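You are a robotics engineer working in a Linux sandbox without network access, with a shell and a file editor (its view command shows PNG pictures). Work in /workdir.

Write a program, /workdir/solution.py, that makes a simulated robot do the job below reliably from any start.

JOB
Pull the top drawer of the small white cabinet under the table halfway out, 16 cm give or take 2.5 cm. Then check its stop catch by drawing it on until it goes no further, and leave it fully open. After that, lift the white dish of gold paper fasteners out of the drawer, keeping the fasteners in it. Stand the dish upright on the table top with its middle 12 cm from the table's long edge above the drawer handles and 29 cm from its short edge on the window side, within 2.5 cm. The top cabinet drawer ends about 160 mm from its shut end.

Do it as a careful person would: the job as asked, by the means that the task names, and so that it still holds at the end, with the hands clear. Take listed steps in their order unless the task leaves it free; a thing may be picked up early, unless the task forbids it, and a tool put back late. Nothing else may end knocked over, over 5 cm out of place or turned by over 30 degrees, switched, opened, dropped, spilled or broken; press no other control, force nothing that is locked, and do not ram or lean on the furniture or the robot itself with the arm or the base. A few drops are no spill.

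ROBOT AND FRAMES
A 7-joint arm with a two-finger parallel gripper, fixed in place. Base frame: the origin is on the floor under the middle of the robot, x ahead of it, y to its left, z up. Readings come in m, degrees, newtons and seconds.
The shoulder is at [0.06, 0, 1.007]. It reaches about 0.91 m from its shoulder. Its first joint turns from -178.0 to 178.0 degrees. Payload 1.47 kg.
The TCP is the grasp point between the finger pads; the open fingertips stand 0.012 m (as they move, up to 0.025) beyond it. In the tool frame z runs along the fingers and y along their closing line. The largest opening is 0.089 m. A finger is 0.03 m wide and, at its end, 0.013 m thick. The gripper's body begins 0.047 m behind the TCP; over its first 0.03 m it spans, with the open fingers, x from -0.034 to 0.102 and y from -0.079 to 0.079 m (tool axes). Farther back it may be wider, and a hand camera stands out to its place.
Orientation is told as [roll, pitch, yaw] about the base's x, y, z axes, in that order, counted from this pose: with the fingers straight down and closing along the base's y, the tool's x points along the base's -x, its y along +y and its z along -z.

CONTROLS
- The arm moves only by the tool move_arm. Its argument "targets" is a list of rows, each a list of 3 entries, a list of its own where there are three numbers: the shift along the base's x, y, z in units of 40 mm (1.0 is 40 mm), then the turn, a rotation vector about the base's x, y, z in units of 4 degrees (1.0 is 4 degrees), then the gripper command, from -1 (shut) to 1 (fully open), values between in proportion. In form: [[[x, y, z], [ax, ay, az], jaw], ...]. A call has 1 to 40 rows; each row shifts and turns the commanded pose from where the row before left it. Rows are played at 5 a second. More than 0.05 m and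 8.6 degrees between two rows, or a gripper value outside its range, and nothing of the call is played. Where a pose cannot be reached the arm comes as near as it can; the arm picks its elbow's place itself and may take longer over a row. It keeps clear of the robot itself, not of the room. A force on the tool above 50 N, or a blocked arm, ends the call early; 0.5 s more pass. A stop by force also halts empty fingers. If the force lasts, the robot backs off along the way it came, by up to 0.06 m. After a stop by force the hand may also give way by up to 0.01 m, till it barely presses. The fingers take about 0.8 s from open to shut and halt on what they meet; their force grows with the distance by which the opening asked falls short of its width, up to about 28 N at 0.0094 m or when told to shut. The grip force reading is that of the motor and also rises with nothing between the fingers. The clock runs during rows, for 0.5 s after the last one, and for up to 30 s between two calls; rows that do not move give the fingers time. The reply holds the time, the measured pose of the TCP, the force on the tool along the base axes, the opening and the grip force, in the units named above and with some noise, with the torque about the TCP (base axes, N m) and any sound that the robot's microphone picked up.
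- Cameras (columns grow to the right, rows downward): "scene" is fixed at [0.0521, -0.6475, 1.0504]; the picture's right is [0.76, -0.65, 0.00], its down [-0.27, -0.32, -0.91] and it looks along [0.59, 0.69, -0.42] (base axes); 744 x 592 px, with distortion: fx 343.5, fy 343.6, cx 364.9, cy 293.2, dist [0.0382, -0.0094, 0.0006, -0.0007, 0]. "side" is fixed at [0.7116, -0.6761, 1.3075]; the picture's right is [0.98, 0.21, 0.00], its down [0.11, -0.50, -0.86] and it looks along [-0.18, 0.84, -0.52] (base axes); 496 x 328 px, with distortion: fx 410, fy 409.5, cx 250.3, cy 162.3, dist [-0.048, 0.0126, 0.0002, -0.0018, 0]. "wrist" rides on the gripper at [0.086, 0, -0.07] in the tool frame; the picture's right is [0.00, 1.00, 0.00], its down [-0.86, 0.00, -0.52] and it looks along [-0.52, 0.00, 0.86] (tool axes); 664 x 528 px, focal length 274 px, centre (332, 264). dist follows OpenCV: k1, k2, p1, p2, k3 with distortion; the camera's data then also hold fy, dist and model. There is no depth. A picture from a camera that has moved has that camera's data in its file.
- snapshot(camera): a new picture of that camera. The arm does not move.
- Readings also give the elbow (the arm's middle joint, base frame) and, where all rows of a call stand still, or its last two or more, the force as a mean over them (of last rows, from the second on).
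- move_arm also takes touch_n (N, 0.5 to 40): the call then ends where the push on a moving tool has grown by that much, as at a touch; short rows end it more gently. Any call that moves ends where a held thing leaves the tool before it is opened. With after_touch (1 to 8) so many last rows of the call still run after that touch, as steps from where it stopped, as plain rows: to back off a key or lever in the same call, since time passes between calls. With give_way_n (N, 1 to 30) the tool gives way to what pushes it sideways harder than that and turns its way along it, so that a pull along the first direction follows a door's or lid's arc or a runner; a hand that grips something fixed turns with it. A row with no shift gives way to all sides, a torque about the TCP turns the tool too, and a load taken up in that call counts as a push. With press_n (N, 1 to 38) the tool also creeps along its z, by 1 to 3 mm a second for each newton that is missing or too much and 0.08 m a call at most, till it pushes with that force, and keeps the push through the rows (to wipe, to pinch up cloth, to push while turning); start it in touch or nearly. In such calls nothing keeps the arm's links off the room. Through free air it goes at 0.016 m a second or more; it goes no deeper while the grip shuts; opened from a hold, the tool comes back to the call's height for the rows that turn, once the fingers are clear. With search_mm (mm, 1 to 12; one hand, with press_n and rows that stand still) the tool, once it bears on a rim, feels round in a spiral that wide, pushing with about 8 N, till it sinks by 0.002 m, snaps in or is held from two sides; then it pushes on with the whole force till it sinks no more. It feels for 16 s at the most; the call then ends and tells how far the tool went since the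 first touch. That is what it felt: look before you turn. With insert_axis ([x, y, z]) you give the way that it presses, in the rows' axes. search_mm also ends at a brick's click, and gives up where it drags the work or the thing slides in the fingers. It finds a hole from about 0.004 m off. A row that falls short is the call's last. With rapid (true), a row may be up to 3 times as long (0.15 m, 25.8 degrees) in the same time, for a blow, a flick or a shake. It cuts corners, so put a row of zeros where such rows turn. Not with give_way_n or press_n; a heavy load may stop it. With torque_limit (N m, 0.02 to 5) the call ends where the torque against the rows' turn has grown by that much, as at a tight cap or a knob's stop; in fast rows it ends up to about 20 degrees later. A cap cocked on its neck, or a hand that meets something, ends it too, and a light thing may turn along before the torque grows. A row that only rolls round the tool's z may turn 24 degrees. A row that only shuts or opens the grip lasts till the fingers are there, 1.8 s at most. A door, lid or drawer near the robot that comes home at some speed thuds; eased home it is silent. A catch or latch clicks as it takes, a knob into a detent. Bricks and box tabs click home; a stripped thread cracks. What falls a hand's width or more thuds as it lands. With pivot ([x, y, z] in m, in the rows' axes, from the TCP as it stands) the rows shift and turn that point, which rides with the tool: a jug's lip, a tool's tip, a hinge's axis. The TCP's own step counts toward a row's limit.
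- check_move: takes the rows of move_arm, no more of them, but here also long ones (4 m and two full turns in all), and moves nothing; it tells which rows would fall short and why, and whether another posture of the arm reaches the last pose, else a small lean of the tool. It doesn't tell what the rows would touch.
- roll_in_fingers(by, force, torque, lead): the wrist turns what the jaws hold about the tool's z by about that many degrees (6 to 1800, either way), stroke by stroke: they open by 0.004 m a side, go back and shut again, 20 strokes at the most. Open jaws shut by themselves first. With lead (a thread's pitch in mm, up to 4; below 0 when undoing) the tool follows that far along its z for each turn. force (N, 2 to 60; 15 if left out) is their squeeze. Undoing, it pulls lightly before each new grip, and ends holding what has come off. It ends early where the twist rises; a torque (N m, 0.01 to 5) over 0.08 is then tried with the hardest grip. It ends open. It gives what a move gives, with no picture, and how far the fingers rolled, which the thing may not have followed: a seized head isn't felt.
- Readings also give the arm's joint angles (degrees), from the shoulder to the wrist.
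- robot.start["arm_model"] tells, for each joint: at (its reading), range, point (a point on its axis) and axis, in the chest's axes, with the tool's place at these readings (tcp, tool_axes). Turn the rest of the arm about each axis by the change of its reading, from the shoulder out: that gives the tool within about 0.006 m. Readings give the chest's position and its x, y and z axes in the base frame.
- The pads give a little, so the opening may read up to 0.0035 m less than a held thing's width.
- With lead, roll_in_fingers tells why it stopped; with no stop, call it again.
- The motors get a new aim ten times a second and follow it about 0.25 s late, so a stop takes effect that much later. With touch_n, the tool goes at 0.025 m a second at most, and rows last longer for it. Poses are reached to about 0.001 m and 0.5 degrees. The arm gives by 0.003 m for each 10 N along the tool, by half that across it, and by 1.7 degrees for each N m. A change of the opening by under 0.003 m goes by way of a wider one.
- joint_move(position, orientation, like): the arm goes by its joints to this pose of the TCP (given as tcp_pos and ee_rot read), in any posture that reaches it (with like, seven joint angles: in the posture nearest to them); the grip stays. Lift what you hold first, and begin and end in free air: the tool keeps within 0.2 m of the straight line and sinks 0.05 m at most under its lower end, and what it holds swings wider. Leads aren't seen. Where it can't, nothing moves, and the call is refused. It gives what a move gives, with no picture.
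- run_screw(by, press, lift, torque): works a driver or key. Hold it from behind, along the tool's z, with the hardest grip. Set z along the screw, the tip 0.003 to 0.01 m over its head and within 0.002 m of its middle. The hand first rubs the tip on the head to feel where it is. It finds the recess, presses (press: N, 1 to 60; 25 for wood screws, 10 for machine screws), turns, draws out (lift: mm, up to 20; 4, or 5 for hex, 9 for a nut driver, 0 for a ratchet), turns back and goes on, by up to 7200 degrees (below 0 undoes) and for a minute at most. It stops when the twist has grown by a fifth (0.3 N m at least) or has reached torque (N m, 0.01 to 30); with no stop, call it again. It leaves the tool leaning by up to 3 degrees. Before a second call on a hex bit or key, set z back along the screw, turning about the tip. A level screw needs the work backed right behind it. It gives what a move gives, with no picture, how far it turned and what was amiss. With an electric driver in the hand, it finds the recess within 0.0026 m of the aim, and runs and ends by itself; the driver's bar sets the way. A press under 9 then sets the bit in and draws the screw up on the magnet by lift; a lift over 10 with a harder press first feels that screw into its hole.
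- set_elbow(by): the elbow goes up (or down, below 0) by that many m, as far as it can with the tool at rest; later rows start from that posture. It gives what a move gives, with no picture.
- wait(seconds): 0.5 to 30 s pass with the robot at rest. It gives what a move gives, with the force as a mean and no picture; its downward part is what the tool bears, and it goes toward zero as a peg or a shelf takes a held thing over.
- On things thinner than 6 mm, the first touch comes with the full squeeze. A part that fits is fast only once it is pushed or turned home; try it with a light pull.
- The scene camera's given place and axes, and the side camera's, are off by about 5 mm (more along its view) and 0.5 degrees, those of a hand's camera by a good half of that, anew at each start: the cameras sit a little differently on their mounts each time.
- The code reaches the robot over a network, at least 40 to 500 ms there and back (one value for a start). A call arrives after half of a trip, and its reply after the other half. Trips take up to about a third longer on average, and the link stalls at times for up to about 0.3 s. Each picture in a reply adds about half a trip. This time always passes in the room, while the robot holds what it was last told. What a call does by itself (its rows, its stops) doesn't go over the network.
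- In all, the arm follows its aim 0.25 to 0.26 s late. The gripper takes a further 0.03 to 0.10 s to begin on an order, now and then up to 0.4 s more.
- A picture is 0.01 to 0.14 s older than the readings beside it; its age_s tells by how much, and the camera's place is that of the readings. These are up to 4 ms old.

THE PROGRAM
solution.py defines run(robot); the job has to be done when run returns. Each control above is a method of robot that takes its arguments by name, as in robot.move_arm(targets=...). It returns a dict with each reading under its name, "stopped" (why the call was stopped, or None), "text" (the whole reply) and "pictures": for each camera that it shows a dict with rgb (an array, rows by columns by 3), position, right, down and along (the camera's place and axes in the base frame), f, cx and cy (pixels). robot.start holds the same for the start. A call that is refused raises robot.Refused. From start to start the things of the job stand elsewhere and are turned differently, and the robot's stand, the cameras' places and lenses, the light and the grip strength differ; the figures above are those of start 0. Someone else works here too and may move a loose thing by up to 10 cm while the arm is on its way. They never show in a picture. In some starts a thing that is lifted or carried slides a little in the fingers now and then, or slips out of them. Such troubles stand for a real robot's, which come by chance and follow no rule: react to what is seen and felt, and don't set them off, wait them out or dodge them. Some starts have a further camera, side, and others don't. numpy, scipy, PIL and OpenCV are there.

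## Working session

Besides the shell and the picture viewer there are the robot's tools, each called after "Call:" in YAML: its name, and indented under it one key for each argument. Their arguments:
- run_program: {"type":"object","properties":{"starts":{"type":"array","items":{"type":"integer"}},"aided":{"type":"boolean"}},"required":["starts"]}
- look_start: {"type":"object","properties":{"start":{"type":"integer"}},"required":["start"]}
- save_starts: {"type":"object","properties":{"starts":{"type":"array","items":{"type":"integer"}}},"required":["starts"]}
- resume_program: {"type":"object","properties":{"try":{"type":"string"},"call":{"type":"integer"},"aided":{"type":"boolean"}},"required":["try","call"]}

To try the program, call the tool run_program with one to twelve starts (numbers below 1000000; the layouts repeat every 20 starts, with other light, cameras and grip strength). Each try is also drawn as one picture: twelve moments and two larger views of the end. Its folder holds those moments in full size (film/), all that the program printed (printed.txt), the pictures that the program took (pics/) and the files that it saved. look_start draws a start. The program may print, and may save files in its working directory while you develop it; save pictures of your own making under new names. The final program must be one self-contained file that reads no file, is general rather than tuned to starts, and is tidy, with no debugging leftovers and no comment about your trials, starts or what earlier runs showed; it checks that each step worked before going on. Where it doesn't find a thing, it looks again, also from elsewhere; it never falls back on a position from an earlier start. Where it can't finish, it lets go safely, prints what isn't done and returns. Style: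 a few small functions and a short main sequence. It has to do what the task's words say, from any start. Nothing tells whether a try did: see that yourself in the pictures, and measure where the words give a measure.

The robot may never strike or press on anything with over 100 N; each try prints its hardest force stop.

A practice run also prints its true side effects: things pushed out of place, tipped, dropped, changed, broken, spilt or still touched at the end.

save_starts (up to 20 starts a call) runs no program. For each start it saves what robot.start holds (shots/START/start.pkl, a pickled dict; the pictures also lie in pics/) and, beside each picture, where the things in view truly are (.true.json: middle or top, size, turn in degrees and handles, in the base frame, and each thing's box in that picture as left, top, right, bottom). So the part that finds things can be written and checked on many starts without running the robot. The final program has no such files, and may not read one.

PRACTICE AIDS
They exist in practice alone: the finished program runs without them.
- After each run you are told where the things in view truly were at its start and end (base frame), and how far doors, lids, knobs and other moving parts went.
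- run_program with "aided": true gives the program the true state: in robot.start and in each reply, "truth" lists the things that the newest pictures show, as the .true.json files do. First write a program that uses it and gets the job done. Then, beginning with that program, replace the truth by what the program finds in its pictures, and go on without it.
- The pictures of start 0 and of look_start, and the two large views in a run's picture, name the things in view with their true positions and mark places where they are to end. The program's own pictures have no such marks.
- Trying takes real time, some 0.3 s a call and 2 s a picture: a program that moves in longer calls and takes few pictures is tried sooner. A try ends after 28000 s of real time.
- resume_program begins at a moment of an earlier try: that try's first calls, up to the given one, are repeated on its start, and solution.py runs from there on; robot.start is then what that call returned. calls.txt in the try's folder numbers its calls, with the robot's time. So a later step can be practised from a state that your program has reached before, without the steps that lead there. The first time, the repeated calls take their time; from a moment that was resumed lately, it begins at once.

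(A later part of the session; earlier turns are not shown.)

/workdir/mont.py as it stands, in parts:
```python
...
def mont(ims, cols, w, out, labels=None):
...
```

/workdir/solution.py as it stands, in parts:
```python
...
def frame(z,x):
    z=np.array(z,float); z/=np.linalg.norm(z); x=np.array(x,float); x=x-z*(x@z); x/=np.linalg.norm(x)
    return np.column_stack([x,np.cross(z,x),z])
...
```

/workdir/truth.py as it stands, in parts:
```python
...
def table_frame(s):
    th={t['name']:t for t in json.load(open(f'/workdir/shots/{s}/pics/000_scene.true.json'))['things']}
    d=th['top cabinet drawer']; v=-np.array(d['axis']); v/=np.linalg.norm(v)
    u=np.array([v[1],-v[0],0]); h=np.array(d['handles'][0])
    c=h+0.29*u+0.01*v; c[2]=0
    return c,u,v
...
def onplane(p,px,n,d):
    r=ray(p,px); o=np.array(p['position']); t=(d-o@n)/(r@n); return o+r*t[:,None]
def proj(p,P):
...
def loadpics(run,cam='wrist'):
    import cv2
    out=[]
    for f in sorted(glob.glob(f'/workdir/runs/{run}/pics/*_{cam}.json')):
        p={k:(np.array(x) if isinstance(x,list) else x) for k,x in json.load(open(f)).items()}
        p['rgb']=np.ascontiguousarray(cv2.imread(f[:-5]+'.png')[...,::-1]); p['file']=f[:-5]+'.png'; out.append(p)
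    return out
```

View /workdir/v/m.png

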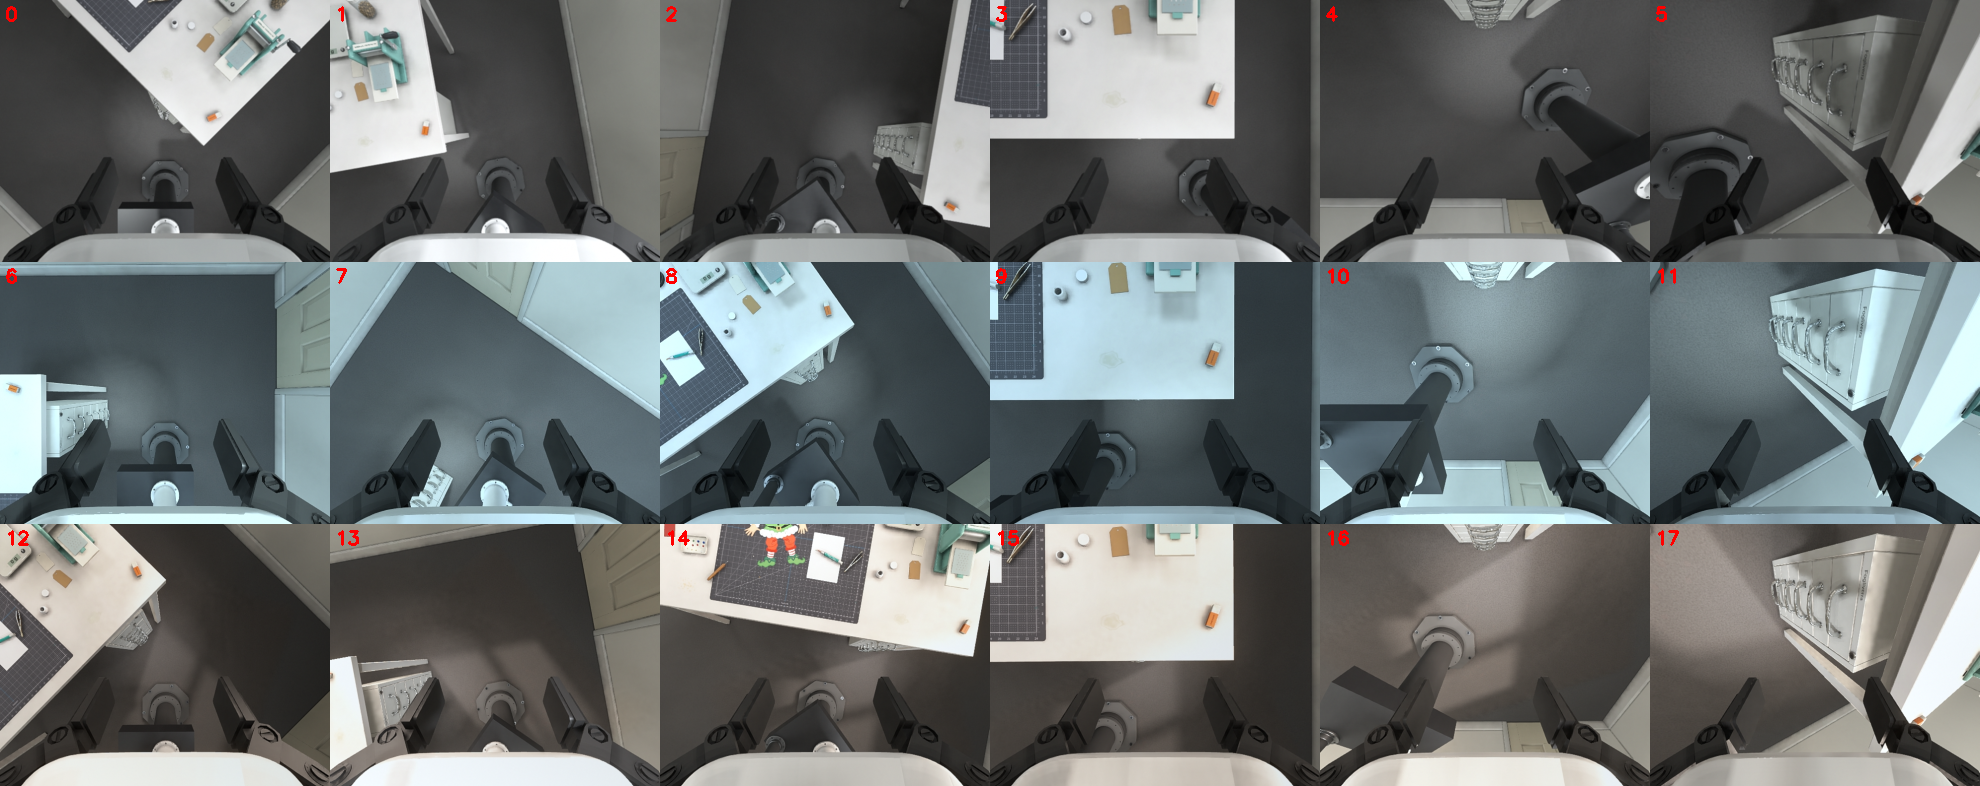

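```bash
cd /workdir; cat > vis.py <<'E'
import numpy as np, cv2
from scipy import ndimage
UP=np.array([0,0,1.]); TABLE_Z=0.76
SHOULDER=np.array([0.06,0,1.007])
def heading(deg):
    return np.array([np.cos(np.radians(deg)), np.sin(np.radians(deg)), 0.0])
def grid(origin, across, xs, along, ys):
    return origin + xs[None, :, None] * across + ys[:, None, None] * along
def sample(pic, image, points):
    rel = points - pic["position"]
    depth = np.maximum(rel @ pic["along"], 1e-3)
    col = (pic["cx"] + pic["f"] * (rel @ pic["right"]) / depth).astype(np.float32)
    row = (pic["cy"] + pic["f"] * (rel @ pic["down"]) / depth).astype(np.float32)
    return cv2.remap(image, col, row, cv2.INTER_LINEAR, borderValue=np.nan)
def lightness(pic, blur=0.7):
    image = np.log(cv2.GaussianBlur(pic["rgb"].mean(axis=2, dtype=np.float32), (0, 0), blur) + 8)
    image[305:, :237] = image[305:, 428:] = image[475:] = np.nan
    return image
def corner_fit(pics, around, reach, step, yaws):
    images=[lightness(p, step*250) for p in pics]
    xs=np.arange(-reach-0.8, reach+step, step); ys=np.arange(-reach-step, reach+0.4, step)
    nf, ns = int(0.8/step), int(0.4/step)
    best=(-1,None,None)
    for yaw in yaws:
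        u,v=heading(yaw-90),heading(yaw)
        pts=grid(around,u,xs,v,ys)
        flat=np.array([sample(p,i,pts) for p,i in zip(pics,images)])
        def edge(axis,sign):
            g=np.clip(sign*np.gradient(flat,axis=axis),-0.5,0.5)
            return np.nansum(g,0)/np.maximum(np.isfinite(g).sum(0),1)
        front=np.cumsum(edge(1,1),1); side=np.cumsum(edge(2,-1),0)
        front=(front[:-ns,nf:]-front[:-ns,:-nf])/nf
        side=(side[ns:,nf:]-side[:-ns,nf:])/ns
        c=pts[:-ns,nf:]
        score=np.sqrt(np.maximum(front,0)*np.maximum(side,0))*(c@v>0.25)*(np.linalg.norm(c-SHOULDER,axis=2)<1.15)
        k=np.unravel_index(score.argmax(),score.shape)
        if score[k]>best[0]: best=(score[k],c[k],yaw)
    return best
E
cat > t1.py <<'E'
from vis import *; from truth import *; import time
for s in (1,4,5,6,8,10,12,15,16,17,19,20):
    P=loadpics(f'009_start{s}'); c,u,v=table_frame(s%20); y0=np.degrees(np.arctan2(v[1],v[0]))
    t=time.time()
    sc,C,yaw=corner_fit(P[1:4],np.array([0,0,.76]),1.1,0.012,np.arange(-180,180,2.)+0.7)
    t1=time.time()-t
    o=f'{s} {sc:.3f} {(C-c)@u*1e3:.0f} {(C-c)@v*1e3:.0f} {yaw-y0:.1f}'
    sc,C,yaw=corner_fit(P[4:5],C,0.05,0.002,yaw+np.arange(-4,4,.2))
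    print(o,f'| {sc:.3f} {(C-c)@u*1e3:.1f} {(C-c)@v*1e3:.1f} {yaw-y0:.2f}  {t1:.1f}s {time.time()-t-t1:.1f}s', '| wrong view only: %.3f'%corner_fit(P[5:6] or P[:1],np.array([0,0,.76]),1.1,0.012,np.arange(-180,180,6.))[0])
E
python3 t1.py
```

```text
1 0.432 -3 2 -0.3 | 0.435 -1.3 2.5 0.30  3.3s 0.7s | wrong view only: 0.035
4 0.343 2 1 0.7 | 0.438 0.0 3.4 -0.10  2.5s 0.6s | wrong view only: 0.043
5 0.366 7 -15 -0.3 | 0.427 -1.1 -0.9 0.10  3.1s 0.6s | wrong view only: 0.040
6 0.418 6 -5 -0.3 | 0.431 -0.2 3.4 -0.30  3.3s 0.6s | wrong view only: 0.032
8 0.320 -4 -9 -1.3 | 0.430 -1.9 2.6 0.30  3.2s 0.6s | wrong view only: 0.051
10 0.393 -2 -9 -0.3 | 0.420 2.1 -5.2 0.10  3.3s 0.6s | wrong view only: 0.055
12 0.441 13 12 0.7 | 0.433 1.3 5.5 0.10  3.4s 0.6s | wrong view only: 0.023
15 0.452 2 1 0.7 | 0.431 2.0 -4.6 -0.10  2.4s 0.5s | wrong view only: 0.052
16 0.426 1 8 0.7 | 0.437 -0.7 1.7 -0.10  2.6s 0.5s | wrong view only: 0.226
17 0.396 -1 -1 -0.3 | 0.424 -2.7 5.0 0.30  2.7s 0.4s | wrong view only: 0.037
19 0.443 -1 -1 -0.3 | 0.437 3.3 7.1 0.30  3.3s 0.5s | wrong view only: 0.023
20 0.321 9 -2 -0.3 | 0.440 3.2 2.0 0.10  2.9s 0.6s | wrong view only: 0.036
```

```bash
cd /workdir; cat > t2.py <<'E'
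from vis import *; from truth import *; from mont import *
xs=np.arange(-.16,.16,.001); zs=np.arange(.64,.28,-.001)
def ridge(f,axis,k=4):
    return np.minimum(np.roll(f,k,axis),np.roll(f,-k,axis))-f
from scipy.signal import find_peaks
ims=[]
for v0 in (0.024,0.028,0.032):
    acc=[]
    for s in (1,4,5,6,8,10,12,15,17,19,20):
        p=loadpics(f'009_start{s}')[-1]; c,u,v=table_frame(s%20)
        f=sample(p,lightness(p),grid(c-.29*u+v0*v,u,xs,UP,zs))
        rv=np.nanmean(ridge(f,1)[50:250],0); rh=np.nanmean(ridge(f,0)[:,np.r_[50:85,235:270]],1)
        pv=[xs[a:b][np.nanargmax(rv[a:b])] for a,b in ((25,60),(260,295))]; ph=[zs[a:b][np.nanargmax(rh[a:b])] for a,b in ((30,60),(120,165),(215,265),(305,355))]
        acc.append(pv+ph)
        if v0==0.028 and s in(1,5,8,10,17): ims.append(cv2.cvtColor(np.nan_to_num(np.exp(f)-8).clip(0,255).astype(np.uint8),8))
    acc=np.array(acc); print(v0,acc.mean(0).round(4),acc.std(0).round(4))
mont(ims,5,380,'v/m.png')
E
python3 t2.py 2>/dev/null
```

```text
0.024 [-0.1172  0.1096  0.6017  0.5083  0.4124  0.3054] [0.0039 0.0034 0.0063 0.0095 0.0108 0.0081]
0.028 [-0.1177  0.1133  0.6061  0.5035  0.4029  0.3139] [0.0036 0.0036 0.0046 0.0084 0.0119 0.0154]
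0.032 [-0.1183  0.1169  0.6049  0.4981  0.3985  0.3133] [0.004  0.0036 0.0032 0.0083 0.0116 0.0191]
```

View /workdir/v/m.png

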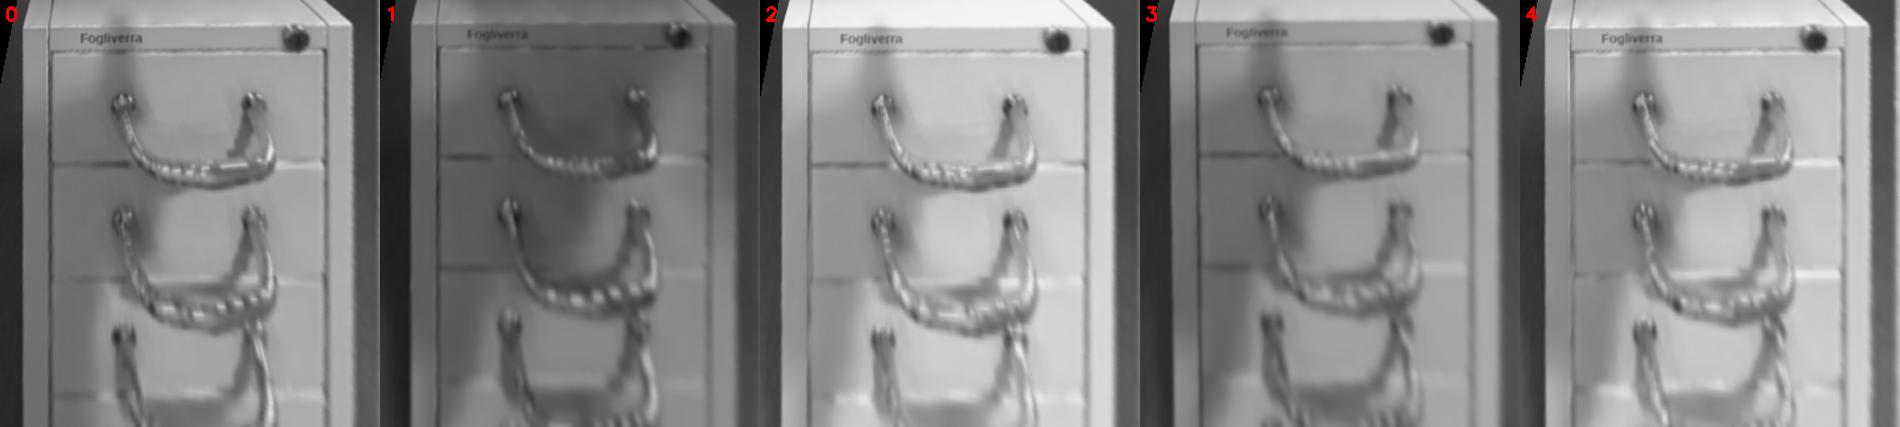

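```bash
cd /workdir; cat >> vis.py <<'E'
FRONT_HALF=0.117; FRONT_TOP=0.598; PITCH=0.096; HANDLE_Z=0.552; STAND=0.04
def thin_lines(flat, axis, k):
    before, after = np.roll(flat, k, axis), np.roll(flat, -k, axis)
    dark, bright = np.minimum(before, after) - flat, flat - np.maximum(before, after)
    return np.clip(np.nan_to_num(np.maximum(dark, bright)), 0, 0.1)
def front_fit(pic, around, u, v, reach, depths, full=False):
    step=0.002; image=lightness(pic)
    xs=np.arange(-reach-0.14, reach+0.14, step); zs=FRONT_TOP+step*np.arange(5,-75,-1)
    half=round(FRONT_HALF/step); pitch=round(PITCH/step)
    scores=[]
    for d in depths:
        flat=sample(pic,image,grid(around+d*v,u,xs,UP,zs))
        side=ndimage.gaussian_filter1d(thin_lines(flat,1,2)[5:].mean(0),1)
        seam=ndimage.uniform_filter1d(ndimage.gaussian_filter1d(thin_lines(flat,0,2),1,axis=0),2*half,axis=1)
        rough=np.nan_to_num(np.abs(flat-cv2.blur(flat,(5,5))))
        foot=cv2.blur(np.minimum(rough,0.1),(9,9))[5+round((FRONT_TOP-HANDLE_Z)/step)]
        parts=[np.roll(side,half),np.roll(side,-half),seam[5],seam[5+pitch],np.roll(foot,28),np.roll(foot,-28)]
        scores.append(np.exp(np.mean(np.log(np.array(parts)+0.002),0)))
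    scores=np.array(scores); i,j=np.unravel_index(scores.argmax(),scores.shape)
    if full:
        m=scores.copy(); m[max(0,i-5):i+6,max(0,j-6):j+7]=0
        return scores[i,j],around+depths[i]*v+xs[j]*u,m.max()
    return scores[i,j],around+depths[i]*v+xs[j]*u
E
cat > t3.py <<'E'
from vis import *; from truth import *; import time
for s in (1,4,5,6,8,10,12,15,17,19,20):
    P=loadpics(f'009_start{s}'); c,u,v=table_frame(s%20); y0=np.degrees(np.arctan2(v[1],v[0]))
    sc,C,yaw=corner_fit(P[4:5],c+.76*UP,0.02,0.002,y0+np.arange(-1,1,.2)); C=C*[1,1,0]
    U,V=heading(yaw-90),heading(yaw)
    t=time.time()
    sc,F,sec=front_fit(P[-1],C-.29*U,U,V,0.25,np.arange(-.08,.14,.002),True)
    print(s,f'{sc:.4f} second {sec:.4f} u {(F-c)@u*1e3+290:.1f} v {(F-c)@v*1e3:.1f} {time.time()-t:.1f}s   corner {(C-c)@u*1e3:.1f} {(C-c)@v*1e3:.1f}', 'none: %.4f'%front_fit(P[-1],C-.9*U,U,V,0.25,np.arange(-.08,.14,.002))[0],'%.4f'%front_fit(P[0],C-.29*U,U,V,0.25,np.arange(.1,.24,.002))[0])
E
python3 t3.py
```

```text
1 0.0604 second 0.0248 u -2.3 v 26.9 0.7s   corner -0.0 4.0 none: 0.0020 0.0189
4 0.0656 second 0.0234 u -4.0 v 30.0 0.6s   corner 0.0 4.0 none: 0.0020 0.0116
5 0.0504 second 0.0204 u 4.0 v 32.0 0.4s   corner -2.0 -2.0 none: 0.0020 0.0070
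6 0.0562 second 0.0244 u -5.9 v 29.0 0.4s   corner 0.0 4.0 none: 0.0020 0.0108
8 0.0584 second 0.0215 u -2.1 v 27.0 0.5s   corner -2.0 2.0 none: 0.0020 0.0099
10 0.0438 second 0.0200 u 4.0 v 32.0 0.4s   corner 2.0 -6.0 none: 0.0020 0.0080
12 0.0623 second 0.0270 u -6.1 v 29.0 0.5s   corner 2.0 6.0 none: 0.0020 0.0089
15 0.0539 second 0.0208 u 2.0 v 28.0 0.4s   corner 2.0 -4.0 none: 0.0020 0.0104
17 0.0526 second 0.0202 u -0.2 v 30.0 0.4s   corner -2.0 6.0 none: 0.0020 0.0081
19 0.0554 second 0.0229 u -4.1 v 31.0 0.4s   corner 4.0 6.0 none: 0.0020 0.0105
20 0.0563 second 0.0251 u -2.1 v 33.0 0.4s   corner 4.0 2.0 none: 0.0020 0.0080
```

```bash
cd /workdir
cat > main.py <<'E'
"""Pull the cabinet's top drawer halfway out, then to its stop, and stand the dish in it on the table.

Once the table is found, all work is done in the table's frame: the origin is on the floor under
the front corner on the window side, U runs along the front edge towards the window and V runs
into the table. All looking is done with the wrist camera.
"""
import itertools

import cv2
import numpy as np
from scipy import ndimage
from scipy.spatial.transform import Rotation

U, V, UP = np.eye(3)

# The job.
HALFWAY, HALFWAY_SLACK = 0.16, 0.015
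GOAL, GOAL_SLACK = np.array([-0.29, 0.12, 0.0]), 0.018

# Sizes of the furniture and the dish (m, degrees).
TABLE_Z, TABLE_UNDERSIDE, CABINET_TOP = 0.76, 0.725, 0.62
FRONT_HALF, FRONT_TOP, FRONT_THICK, DRAWER_PITCH = 0.117, 0.598, 0.017, 0.096
HANDLE_Z, HANDLE_OUT, HANDLE_FEET, HANDLE_BAR = 0.552, 0.04, 0.056, 0.012
TRAY_HALF, TRAY_FLOOR, TRAY_TOP, DRAWER_TRAVEL = 0.099, 0.515, 0.58, 0.315
DISH_R, DISH_H, DISH_WALL, DISH_FLARE = 0.055, 0.037, 0.007, 22

# The robot.
SHOULDER = np.array([0.06, 0.0, 1.007])
FINGERS_DOWN = np.diag([-1.0, 1.0, -1.0])
WIDE, NARROW = 0.089, 0.034
CAMERA_TILT = 31


class Stuck(Exception):
    """The job cannot go on."""


# ---------------------------------------------------------------- geometry

def heading(degrees):
    return np.array([np.cos(np.radians(degrees)), np.sin(np.radians(degrees)), 0.0])


def bearing(vector):
    return float(np.degrees(np.arctan2(vector[1], vector[0])))


def turn(axis, degrees):
    return Rotation.from_rotvec(axis * degrees, degrees=True).as_matrix()


def turn_between(start, end):
    return Rotation.from_matrix(end @ start.T).as_rotvec(degrees=True)


def hand(towards, tilt, camera):
    """Tool axes: fingers `tilt` degrees from straight down `towards`, camera on the given side."""
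    z = np.sin(np.radians(tilt)) * towards - np.cos(np.radians(tilt)) * UP
    x = camera - (camera @ z) * z
    x = x / np.linalg.norm(x)
    return np.column_stack([x, np.cross(z, x), z])


def grid(origin, across, xs, along, ys):
    return origin + xs[None, :, None] * across + ys[:, None, None] * along


# ---------------------------------------------------------------- the arm

class Arm:
    """The robot's controls, with poses and pictures in a frame of one's choice."""

    def __init__(self, robot):
        self.robot, self.reading, self.jaw = robot, robot.start, 1.0
        self.set_frame(np.zeros(3), np.eye(3))

    def set_frame(self, origin, axes):
        self.origin, self.axes = origin, axes
        self.shoulder = (SHOULDER - origin) @ axes
        self.aim = self.pos, self.rot

    @property
    def pos(self):
        return (self.reading["tcp_pos"] - self.origin) @ self.axes

    @property
    def rot(self):
        turned = Rotation.from_euler("xyz", self.reading["ee_rot"], degrees=True).as_matrix()
        return self.axes.T @ turned @ FINGERS_DOWN

    def holds(self, thickness):
        return abs(self.reading["gripper_width"] - thickness) < 0.005 and self.reading["grasp_force"] > 5

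    def look(self):
        pic = dict(self.robot.snapshot(camera="wrist")["pictures"]["wrist"])
        pic["position"] = pic["position"] - self.origin
        for key in ("position", "right", "down", "along"):
            pic[key] = pic[key] @ self.axes
        return pic

    def row(self, shift, spin):
        return [(self.axes @ shift / 0.04).tolist(), (self.axes @ spin / 4).tolist(), self.jaw]

    def can_reach(self, poses):
        rows = [self.row(b[0] - a[0], turn_between(a[1], b[1])) for a, b in zip([self.aim] + poses, poses)]
        return "every row is in reach" in self.robot.check_move(targets=rows)["text"]

    def move(self, pos, rot=None, speed=0.13, **limits):
        """Go in a straight line, easing in and out. Tells whether the move was cut short."""
        rot = self.aim[1] if rot is None else rot
        shift, spin = pos - self.aim[0], turn_between(self.aim[1], rot)
        count = max(2, np.linalg.norm(shift) / speed * 5, np.linalg.norm(spin) / 5)
        done = np.linspace(0, 1, int(np.ceil(count)) + 1)
        if "touch_n" not in limits:
            done = np.append(done * done * (3 - 2 * done), 1)
        rows = [self.row(shift * part, spin * part) for part in np.diff(done)]
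        for first in range(0, len(rows), 40):
            self.reading = self.robot.move_arm(targets=rows[first:first + 40], **limits)
            if self.reading["stopped"]:
                break
        stopped = bool(self.reading["stopped"])
        self.aim = (self.pos, self.rot) if stopped or "give_way_n" in limits else (pos, rot)
        return stopped

    def travel(self, poses, speed=0.13):
        """Go through free air, where nothing should stop the arm."""
        for pos, rot in poses:
            if self.move(pos, rot, speed) or np.linalg.norm(self.pos - pos) > 0.015:
                raise Stuck(f"the arm did not get through ({self.reading['stopped'] or 'out of reach'})")

    def swing(self, pos, rot):
        """Go by the joints into an elbow-up posture, or else straight. Tells whether the arm got there."""
        target = self.origin + self.axes @ pos
        angles = Rotation.from_matrix(self.axes @ rot @ FINGERS_DOWN).as_euler("xyz", degrees=True)
        try:
            self.reading = self.robot.joint_move(position=target.tolist(), orientation=angles.tolist(),
                                                 like=[bearing(target - SHOULDER), 0, 0, 110, 0, 50, 0])
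            self.aim = self.pos, self.rot
        except self.robot.Refused:
            if self.can_reach([(pos, rot)]):
                self.travel([(pos, rot)])
        return np.linalg.norm(self.pos - pos) < 0.015

    def set_jaws(self, opening, **limits):
        self.jaw = 2 * opening / WIDE - 1
        self.reading = self.robot.move_arm(targets=[self.row(np.zeros(3), np.zeros(3))] * 4, **limits)
        if limits or self.reading["stopped"]:
            self.aim = self.pos, self.rot


# ---------------------------------------------------------------- seeing

def lightness(pic, blur=0.7):
    """Log brightness of a wrist picture, without the part that the open hand covers."""
    image = np.log(cv2.GaussianBlur(pic["rgb"].mean(axis=2, dtype=np.float32), (0, 0), blur) + 8)
    image[305:, :237] = image[305:, 428:] = image[475:] = np.nan
    return image


def sample(pic, image, points):
    """The image's values at a grid of points in the room; NaN where they are out of view."""
    rays = points - pic["position"]
    depth = np.maximum(rays @ pic["along"], 1e-3)
    col = pic["cx"] + pic["f"] * (rays @ pic["right"]) / depth
    row = pic["cy"] + pic["f"] * (rays @ pic["down"]) / depth
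    return cv2.remap(image, col.astype(np.float32), row.astype(np.float32), cv2.INTER_LINEAR, borderValue=np.nan)


def mean_rise(views, axis):
    """How brightness rises along an axis, as a mean over the views that show each spot."""
    rise = np.clip(np.gradient(views, axis=axis), -0.5, 0.5)
    return np.nansum(rise, axis=0) / np.maximum(np.isfinite(rise).sum(axis=0), 1)


def fit_corner(pics, around, reach, step, yaws):
    """The bright right-hand corner at table height that faces the robot: (place, yaw of V), or None."""
    images = [lightness(pic, 250 * step) for pic in pics]
    xs, ys = np.arange(-reach - 0.8, reach + step, step), np.arange(-reach - step, reach + 0.4, step)
    long, short = int(0.8 / step), int(0.4 / step)
    best, found = 0.2, None
    for yaw in yaws:
        points = grid(around, heading(yaw - 90), xs, heading(yaw), ys)
        views = np.array([sample(pic, image, points) for pic, image in zip(pics, images)])
        front, side = np.cumsum(mean_rise(views, 1), axis=1), np.cumsum(-mean_rise(views, 2), axis=0)
        front = (front[:-short, long:] - front[:-short, :-long]) / long
        side = (side[short:, long:] - side[:-short, long:]) / short
        corners = points[:-short, long:]
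        possible = (corners @ heading(yaw) > 0.25) & (np.linalg.norm(corners - SHOULDER, axis=2) < 1.15)
        score = np.sqrt(front.clip(0) * side.clip(0)) * possible
        peak = np.unravel_index(score.argmax(), score.shape)
        if score[peak] > best:
            best, found = score[peak], (corners[peak], yaw)
    return found


def thin_lines(view, axis):
    """How much each spot is darker, or lighter, than both its neighbours along an axis."""
    before, after = np.roll(view, 2, axis), np.roll(view, -2, axis)
    dark, light = np.minimum(before, after) - view, view - np.maximum(before, after)
    return np.nan_to_num(np.maximum(dark, light)).clip(0, 0.1)


def fit_front(pic, along):
    """The spot on the floor under the top drawer's face, found by its seams and handle feet, or None."""
    step, image = 0.002, lightness(pic)
    xs, zs = along + np.arange(-0.39, 0.39, step), FRONT_TOP - step * np.arange(-5, 75)
    half, pitch, feet, drop = (round(size / step) for size in
                               (FRONT_HALF, DRAWER_PITCH, HANDLE_FEET, FRONT_TOP - HANDLE_Z))
    best, found = 0.032, None
    for depth in np.arange(-0.08, 0.14, step):
        view = sample(pic, image, grid(depth * V, U, xs, UP, zs))
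        upright = ndimage.gaussian_filter1d(thin_lines(view, 1)[5:].mean(axis=0), 1)
        level = ndimage.gaussian_filter1d(thin_lines(view, 0), 1, axis=0)[5:]
        level = ndimage.uniform_filter1d(level, 2 * half, axis=1)
        rough = np.nan_to_num(np.abs(view - cv2.blur(view, (5, 5)))).clip(0, 0.1)
        foot = cv2.blur(rough, (9, 9))[5 + drop]
        parts = [np.roll(upright, half), np.roll(upright, -half), level[0], level[pitch],
                 np.roll(foot, feet), np.roll(foot, -feet)]
        score = np.exp(np.log(np.array(parts) + 0.002).mean(axis=0))
        if score.max() > best:
            best, found = score.max(), xs[score.argmax()] * U + depth * V
    return found


def fit_opening(pic, front):
    """How far the drawer is out, by the white top edge of its face; 0 where that edge is not in view."""
    xs, outs = np.arange(-0.1, 0.1, 0.004), np.arange(0.06, 0.4, 0.001)
    view = sample(pic, lightness(pic), grid(front + FRONT_TOP * UP, U, xs, -V, outs))
    fall = np.nan_to_num(np.roll(view, 3, axis=0) - np.roll(view, -3, axis=0))[3:-3]
    edge = np.median(fall, axis=1) + np.percentile(fall, 20, axis=1)
    return outs[3 + edge.argmax()] if edge.max() > 0.6 else 0.0


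def fit_dish(pic, low, high, floor):
    """The foot of a dish that stands at height `floor` with its middle between two corners, or None."""
    step, pad = 0.001, 0.06
    xs, ys = (np.arange(low[k] - pad, high[k] + pad, step) for k in (0, 1))
    points = grid((floor + DISH_H) * UP, U, xs, V, ys)
    image = np.log(cv2.GaussianBlur(pic["rgb"].mean(axis=2, dtype=np.float32), (0, 0), 0.7) + 8)
    view = ndimage.gaussian_filter(sample(pic, image, points), 1)
    rise_v, rise_u = np.nan_to_num(np.gradient(view))
    strength = np.hypot(rise_u, rise_v) + 0.004
    rise_u, rise_v, edge = rise_u / strength, rise_v / strength, round(pad / step)
    votes = np.zeros((len(ys) - 2 * edge, len(xs) - 2 * edge))
    for angle in range(0, 360, 4):
        c, s, _ = heading(angle)
        row, col = edge + round(s * DISH_R / step), edge + round(c * DISH_R / step)
        spot = np.s_[row:row + votes.shape[0], col:col + votes.shape[1]]
        votes += (c * rise_u[spot] + s * rise_v[spot]) ** 4 / 90
    votes = ndimage.gaussian_filter(votes, 1)
    row, col = np.unravel_index(votes.argmax(), votes.shape)
    return points[edge + row, edge + col] - DISH_H * UP if votes[row, col] > 0.25 else None


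# ---------------------------------------------------------------- finding the furniture

def find_table(arm):
    """Look round from high up, measure the table's corner from above it and work in its frame."""
    pics = []
    for sweep in ((0, -55, 55), (110, 28, -28, -110)):
        for azimuth in sweep:
            out = heading(azimuth)
            if arm.swing(SHOULDER + 0.42 * out + 0.24 * UP, hand(out, CAMERA_TILT, out)):
                pics.append(arm.look())
        rough = pics and fit_corner(pics, TABLE_Z * UP, 1.1, 0.012, np.arange(-180, 180, 2))
        if not rough:
            continue
        corner, yaw = rough
        u, v = heading(yaw - 90), heading(yaw)
        for back in (0.22, 0.3):
            if arm.swing(corner - back * u - 0.015 * v + 0.27 * UP, hand(v, CAMERA_TILT, v)):
                fine = fit_corner([arm.look()], corner, 0.05, 0.002, yaw + np.arange(-4, 4, 0.2))
                if fine:
                    arm.set_frame(fine[0] - TABLE_Z * UP, turn(UP, fine[1] - 90))
                    return
    raise Stuck("the table's corner was not found")


def perch(along):
    """The pose in front of the table, over the drawer's way, from which each step starts."""
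    return along * U - 0.19 * V + 0.92 * UP, hand(V, 0, V)


def find_front(arm):
    """Look under the table's front edge, from one place after another, for the shut top drawer."""
    for along, side in itertools.product(GOAL[0] + np.array([0, -0.25, -0.5]), (-1, 1)):
        view = along * U - 0.16 * V + 0.75 * UP, hand(V, 30, side * U)
        if arm.swing(*perch(along)) and arm.can_reach([view]):
            arm.travel([view])
            front = fit_front(arm.look(), along)
            arm.travel([perch(along)])
            if front is not None:
                return front
    raise Stuck("the cabinet's top drawer was not found")


# ---------------------------------------------------------------- the drawer

def drawer_grips(face, out):
    """Ways to hold the drawer, best first: (TCP, tool axes, thickness of what is held).

    The top edge of the face serves where the robot's stand keeps the hand from following the handle.
    """
    for tilt, side in itertools.product((45, 35, 55, 28), (-1, 1)):
        rot = hand(V, tilt, side * U)
        yield face - HANDLE_OUT * V + HANDLE_Z * UP - 0.005 * rot[:, 2], rot, HANDLE_BAR
    if out > 0.12:
        for tilt, side in itertools.product((0, -8), (-1, 1)):
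            yield face + FRONT_THICK / 2 * V + (FRONT_TOP + 0.01) * UP, hand(V, tilt, side * U), FRONT_THICK


def plan_pull(arm, front, out, to):
    """The first grip that the arm can take, draw from `out` to `to` and leave again."""
    for pos, rot, thickness in drawer_grips(front - out * V, out):
        back, end = -0.045 * rot[:, 2], pos - (to - out) * V
        clear = np.array([pos[0], min(pos[1], -0.15), 0.76])
        way_in = [(clear, rot), (pos + back, rot)]
        way_out = [(end + back, rot), (clear + min(0, end[1] + 0.05 - clear[1]) * V, rot), perch(front[0])]
        if arm.can_reach(way_in + [(pos, rot), (end, rot)] + way_out):
            return way_in, pos, thickness, way_out[1:]
    raise Stuck("no grip on the drawer is in reach")


def draw_to_stop(arm, thickness):
    """Pull till a second, firmer pull gains nothing. Tells whether the stop was felt."""
    for _ in range(4):
        start = arm.pos
        felt = arm.move(start - 0.19 * V, speed=0.025, touch_n=12, give_way_n=6)
        if not arm.holds(thickness):
            return False
        if felt and (start - arm.pos) @ V < 0.004:
            return True
    return False


def pull_drawer(arm, front, out, to, feel_stop=False):
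    """Take hold, draw the drawer, let go and look. Gives how far it is out and whether the pull went well."""
    way_in, grip, thickness, way_out = plan_pull(arm, front, out, to + 0.008 * feel_stop)
    arm.set_jaws(thickness + 0.022)
    arm.travel(way_in)
    arm.move(grip, speed=0.025, touch_n=4)
    arm.set_jaws(0, give_way_n=4)
    start, good = arm.pos, arm.holds(thickness)
    if good and feel_stop:
        good = draw_to_stop(arm, thickness)
    elif good:
        good = not arm.move(start - (to - out) * V, speed=0.04, give_way_n=6) and arm.holds(thickness)
    drawn = out + (start - arm.pos) @ V
    arm.set_jaws(thickness + 0.018)
    arm.travel([(arm.pos - 0.045 * arm.rot[:, 2], arm.rot)], speed=0.06)
    arm.travel(way_out)
    arm.set_jaws(WIDE)
    seen = fit_opening(arm.look(), front)
    return (drawn, good) if abs(seen - drawn) < 0.015 else (seen, False)


def open_halfway(arm):
    front, out = find_front(arm), 0.0
    for _ in range(3):
        out, _ = pull_drawer(arm, front, out, HALFWAY)
        if abs(out - HALFWAY) < HALFWAY_SLACK:
            return front, out
        if out < 0.06:
            front, out = find_front(arm), 0.0
    raise Stuck("the drawer did not come to halfway")


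def open_fully(arm, front, out):
    for _ in range(3):
        out, at_stop = pull_drawer(arm, front, out, max(DRAWER_TRAVEL, out), feel_stop=True)
        if at_stop:
            return out
    raise Stuck("the drawer's stop was not felt")


# ---------------------------------------------------------------- the dish

def hand_outline():
    """Points on the outside of the narrowly opened hand, its camera and the wrist, in tool axes."""
    half = NARROW / 2
    slices = [(-0.016, 0.016, half + 0.007, 0.025), (-0.016, 0.016, half + 0.014, 0.014),
              (-0.016, 0.016, half + 0.018, -0.018), (-0.015, 0.015, half + 0.033, -0.035),
              (-0.008, 0.008, 0.078, -0.046), (-0.008, 0.008, 0.089, -0.07), (-0.03, 0.034, 0.053, -0.048),
              (0.07, 0.11, 0.016, -0.068), (0.07, 0.11, 0.016, -0.1), (-0.062, 0, 0.02, -0.085)]
    points = [(x, y, z) for x0, x1, side, z in slices
              for x in np.linspace(x0, x1, 3) for y in np.linspace(-side, side, 7)]
    points += [0.056 * heading(angle) - back * UP for angle in range(0, 360, 30)
               for back in np.arange(0.12, 0.3, 0.02)]
    return np.array(points)


def furniture(front, out):
    """Boxes (low corner, high corner) round the table top, the cabinet and the open drawer's sides and face."""
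    u, face = front[0], front[1] - out
    return np.array([[(-2, 0, TABLE_UNDERSIDE), (0, 1, TABLE_Z)],
                     [(u - 0.14, front[1], 0), (u + 0.14, 1, CABINET_TOP)],
                     [(u - FRONT_HALF, face, 0), (u + FRONT_HALF, face + FRONT_THICK + 0.003, FRONT_TOP)],
                     [(u - TRAY_HALF - 0.004, face, 0), (u - TRAY_HALF, 1, TRAY_TOP)],
                     [(u + TRAY_HALF, face, 0), (u + TRAY_HALF + 0.004, 1, TRAY_TOP)]])


def clearance(poses, boxes, outline):
    """The least distance between the hand and the boxes along a path."""
    least = np.inf
    for (start, rot), (end, _) in zip(poses, poses[1:]):
        points = (np.linspace(start, end, 12)[:, None] + outline @ rot.T).reshape(-1, 1, 3)
        gaps = np.maximum(np.maximum(boxes[:, 0] - points, points - boxes[:, 1]), 0)
        least = min(least, np.linalg.norm(gaps, axis=2).min())
    return least


def rim_pose(foot, azimuth, lean, side):
    """The hand astride the dish's wall at this azimuth, leaning outwards; `side` is the camera's."""
    out = heading(azimuth)
    radius = DISH_R - DISH_WALL / 2 - 0.004 * (1 - lean / DISH_FLARE)
    rise = DISH_H + 0.002 + 0.005 * (1 - lean / DISH_FLARE)
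    return foot + radius * out + rise * UP, hand(-out, lean, side * heading(azimuth + 90))


def backed_off(pose, distance=0.05):
    return pose[0] - distance * pose[1][:, 2], pose[1]


def pick_path(foot, azimuth, lean, side, front, out):
    """Poses for taking the dish: over it, before the rim, on the rim, just lifted and up at carrying height."""
    grip = rim_pose(foot, azimuth, lean, side)
    near = backed_off(grip)
    free = foot.copy()
    if foot[2] < TABLE_Z:
        room = TRAY_HALF - DISH_R - 0.025
        free[0] = np.clip(foot[0], front[0] - room, front[0] + room)
        free[1] = np.clip(foot[1], front[1] - out + FRONT_THICK + DISH_R + 0.02, -0.11)
    lifted = rim_pose((foot + free) / 2 + 0.025 * UP, azimuth, DISH_FLARE, side)
    high = rim_pose(np.append(free[:2], TABLE_Z + 0.04), azimuth, DISH_FLARE, side)
    return [(np.append(near[0][:2], 0.88), grip[1]), near, grip, lifted, high]


def place_path(azimuth, swivel, side):
    """Poses that swivel the level dish on its way to the goal: half turned, over the goal and standing on it."""
    return [rim_pose(GOAL + (TABLE_Z + up) * UP - back * V, azimuth + part * swivel, DISH_FLARE, side)
            for part, back, up in ((0.5, 0.21, 0.04), (1, 0, 0.04), (1, 0, 0))]


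def plan_carry(arm, foot, front, out):
    """The roomiest grip on the rim from which the dish can also be set down, with the hand on the near side."""
    boxes, outline, options = furniture(front, out), hand_outline(), []
    facing = bearing(arm.shoulder - GOAL)
    for azimuth, lean, side in itertools.product(range(0, 360, 15), (DISH_FLARE, 11, 0), (-1, 1)):
        pick = pick_path(foot, azimuth, lean, side, front, out)
        room = clearance(pick, boxes, outline)
        if room > 0.005:
            for end in (facing, facing - 30, facing + 30):
                swivel = (end - azimuth + 180) % 360 - 180
                merit = 1000 * min(room, 0.02) + lean / 2.5 - abs(swivel) / 30 - abs(end - facing) / 20
                if heading(end) @ V < 0.1:
                    options.append((merit, pick, place_path(azimuth, swivel, side)))
    options.sort(key=lambda option: -option[0])
    for _, pick, place in options[:60]:
        if arm.can_reach(pick + place + [backed_off(place[-1])]):
            return pick, place
    raise Stuck("no grip on the dish is in reach")


def find_dish_in_drawer(arm, front, out):
    low = front + (DISH_R - TRAY_HALF - 0.01) * U + (DISH_R - out) * V
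    high = front + (TRAY_HALF - DISH_R + 0.01) * U - 0.08 * V
    return fit_dish(arm.look(), low, high, TRAY_FLOOR)


def move_dish(arm, front, out):
    foot = find_dish_in_drawer(arm, front, out)
    if foot is None:
        raise Stuck("the dish was not found")
    pick, place = plan_carry(arm, foot, front, out)
    arm.set_jaws(NARROW)
    arm.travel(pick[:2])
    print(foot, fit_dish(arm.look(), foot - 0.04, foot + 0.04, foot[2]))
    arm.move(*pick[2], speed=0.02, touch_n=3)
    arm.set_jaws(0)
    arm.look()
    for pose in pick[3:] + place[:2]:
        arm.travel([pose], speed=0.07)
        arm.look()
    arm.move(place[2][0] - 0.01 * UP, speed=0.015, touch_n=2.5)
    arm.set_jaws(0.028)
    arm.travel([backed_off(arm.aim)], speed=0.05)
    arm.travel([(arm.pos + 0.08 * UP, arm.rot)])
    arm.set_jaws(WIDE)
    arm.swing(GOAL - 0.1 * V + 0.97 * UP, hand(V, CAMERA_TILT, V))
    print(fit_dish(arm.look(), GOAL - 0.05, GOAL + 0.05, TABLE_Z))


def run(robot):
    arm = Arm(robot)
    try:
        find_table(arm)
        front, out = open_halfway(arm)
        out = open_fully(arm, front, out)
        move_dish(arm, front, out)
    except (Stuck, robot.Refused) as trouble:
        print(f"Not done: {trouble}")
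E
cat > dev.py <<'E'


# ================= dev wrapper =================
_run = run
class _Spy:
    def __init__(s, robot):
        s.r, s.start, s.Refused, s.f, s.n = robot, robot.start, robot.Refused, open('log.txt', 'w'), 0
    def __getattr__(s, name):
        def call(**k):
            import sys
            fr = sys._getframe(1); who = []
            while fr and fr.f_code.co_name != 'run':
                who.append(fr.f_code.co_name); fr = fr.f_back
            s.n += 1; who = '<'.join(who[:3]); opt = {a: b for a, b in k.items() if a.endswith('_n')}
            try: r = getattr(s.r, name)(**k)
            except s.Refused as e:
                s.f.write(f'{s.n} {who} REFUSED {e}\n'); raise
            a = _ARM[0]; o = ''
            if 'tcp_pos' in r:
                o = f"t{r['time_s']} p{np.round((r['tcp_pos']-a.origin)@a.axes,4).tolist()} F{np.round(r['contact_force']@a.axes,1).tolist()} w{r['gripper_width']}/{r['grasp_force']} q{[round(x) for x in r['joint angles']]} {opt or ''} {(r['stopped'] or '')[:70]}"
                o += ''.join(' | '+l for l in r['text'].split('\n') if 'sound' in l or 'heard' in l or 'short' in l)
            elif name == 'check_move': o = r['text'][:130]
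            elif 'truth' in r:
                o = str([(np.round((t['centre']-a.origin)@a.axes,3).tolist(), t['tilt']) for t in r['truth'] if t['name'] in ('bead dish','paper fastener')])
            s.f.write(f'{s.n} {who} {o}\n'); s.f.flush()
            return r
        return call
_ARM = []
_init = Arm.__init__
def _new(self, robot): _init(self, robot); _ARM.append(self)
Arm.__init__ = _new
def run(robot):
    spy = _Spy(robot)
    for name in ('fit_corner', 'fit_front', 'fit_opening', 'fit_dish', 'pull_drawer'):
        def wrap(f, name=name):
            def g(*a, **k):
                r = f(*a, **k); spy.f.write(f'   {name} -> {r}\n'); return r
            return g
        globals()[name] = wrap(globals()[name])
    _run(spy)
E
printf '#!/bin/sh\ncd /workdir; cat main.py dev.py > solution.py; python3 -c "import solution"\n' > mk.sh; chmod +x mk.sh; ./mk.sh
```

```text
(no output)
```

Call:
run_program:
  starts: [16]
  aided: true

```text
start 16: the program ran to its end; ended at 159 s after 84 calls; force stops 0; side effects: bead dish was dragged, not carried; picture: runs/010_start16/film.png
truly, at the start (base frame, m): top cabinet drawer middle [0.688, -0.01, 0.537], slid to 0.0 (shut 0.0, open 0.315); right front of the table top [0.64, -0.07, 0.76], turned -90.0 degrees; eraser middle [0.66, -0.24, 0.766], turned -20.0 degrees
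truly, at the end (base frame, m): top cabinet drawer middle [0.373, -0.01, 0.537], slid to 0.315 (shut 0.0, open 0.315); bead dish middle [0.502, -0.01, 0.534], turned -90.0 degrees; right front of the table top [0.64, -0.07, 0.76], turned -90.0 degrees; paper fastener middle [0.49, -0.002, 0.528], turned -90.0 degrees; paper fastener middle [0.502, -0.022, 0.528], turned -90.0 degrees; paper fastener middle [0.514, -0.002, 0.528], turned -90.0 degrees; second cabinet drawer middle [0.688, -0.01, 0.441], slid to 0.0 (shut 0.0, open 0.315); third cabinet drawer middle [0.688, -0.01, 0.345], slid to 0.0 (shut 0.0, open 0.315); eraser middle [0.66, -0.24, 0.766], turned -20.0 degrees; fourth cabinet drawer middle [0.688, -0.01, 0.249], slid to 0.0 (shut 0.0, open 0.315)
truly, parts that move: top cabinet drawer slides from 0 (shut) to 315 (open) mm: 0 at the start, 0 to 315 on the way, 315 at the end; embossing folder turns from 0 (shut) to 100 (open) degrees: -0 at the start, -0 to -0 on the way, -0 at the end; press bed slides from 0 (shut) to 172 (open) mm: 0 at the start, 0 to 0 on the way, 0 at the end; second cabinet drawer slides from 0 (shut) to 315 (open) mm: 0 at the start, 0 to 0 on the way, 0 at the end; third cabinet drawer slides from 0 (shut) to 315 (open) mm: 0 at the start, 0 to 0 on the way, 0 at the end; fourth cabinet drawer slides from 0 (shut) to 315 (open) mm: 0 at the start, 0 to 0 on the way, 0 at the end; fifth cabinet drawer slides from 0 (shut) to 315 (open) mm: 0 at the start, 0 to 0 on the way, 0 at the end
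[-0.251  -0.1966  0.515 ] [-0.286  -0.1956  0.515 ]
Not done: the arm did not get through (stopped in row 3: the arm was blocked (forearm on something outside); the commanded pose is now the measured one)
```

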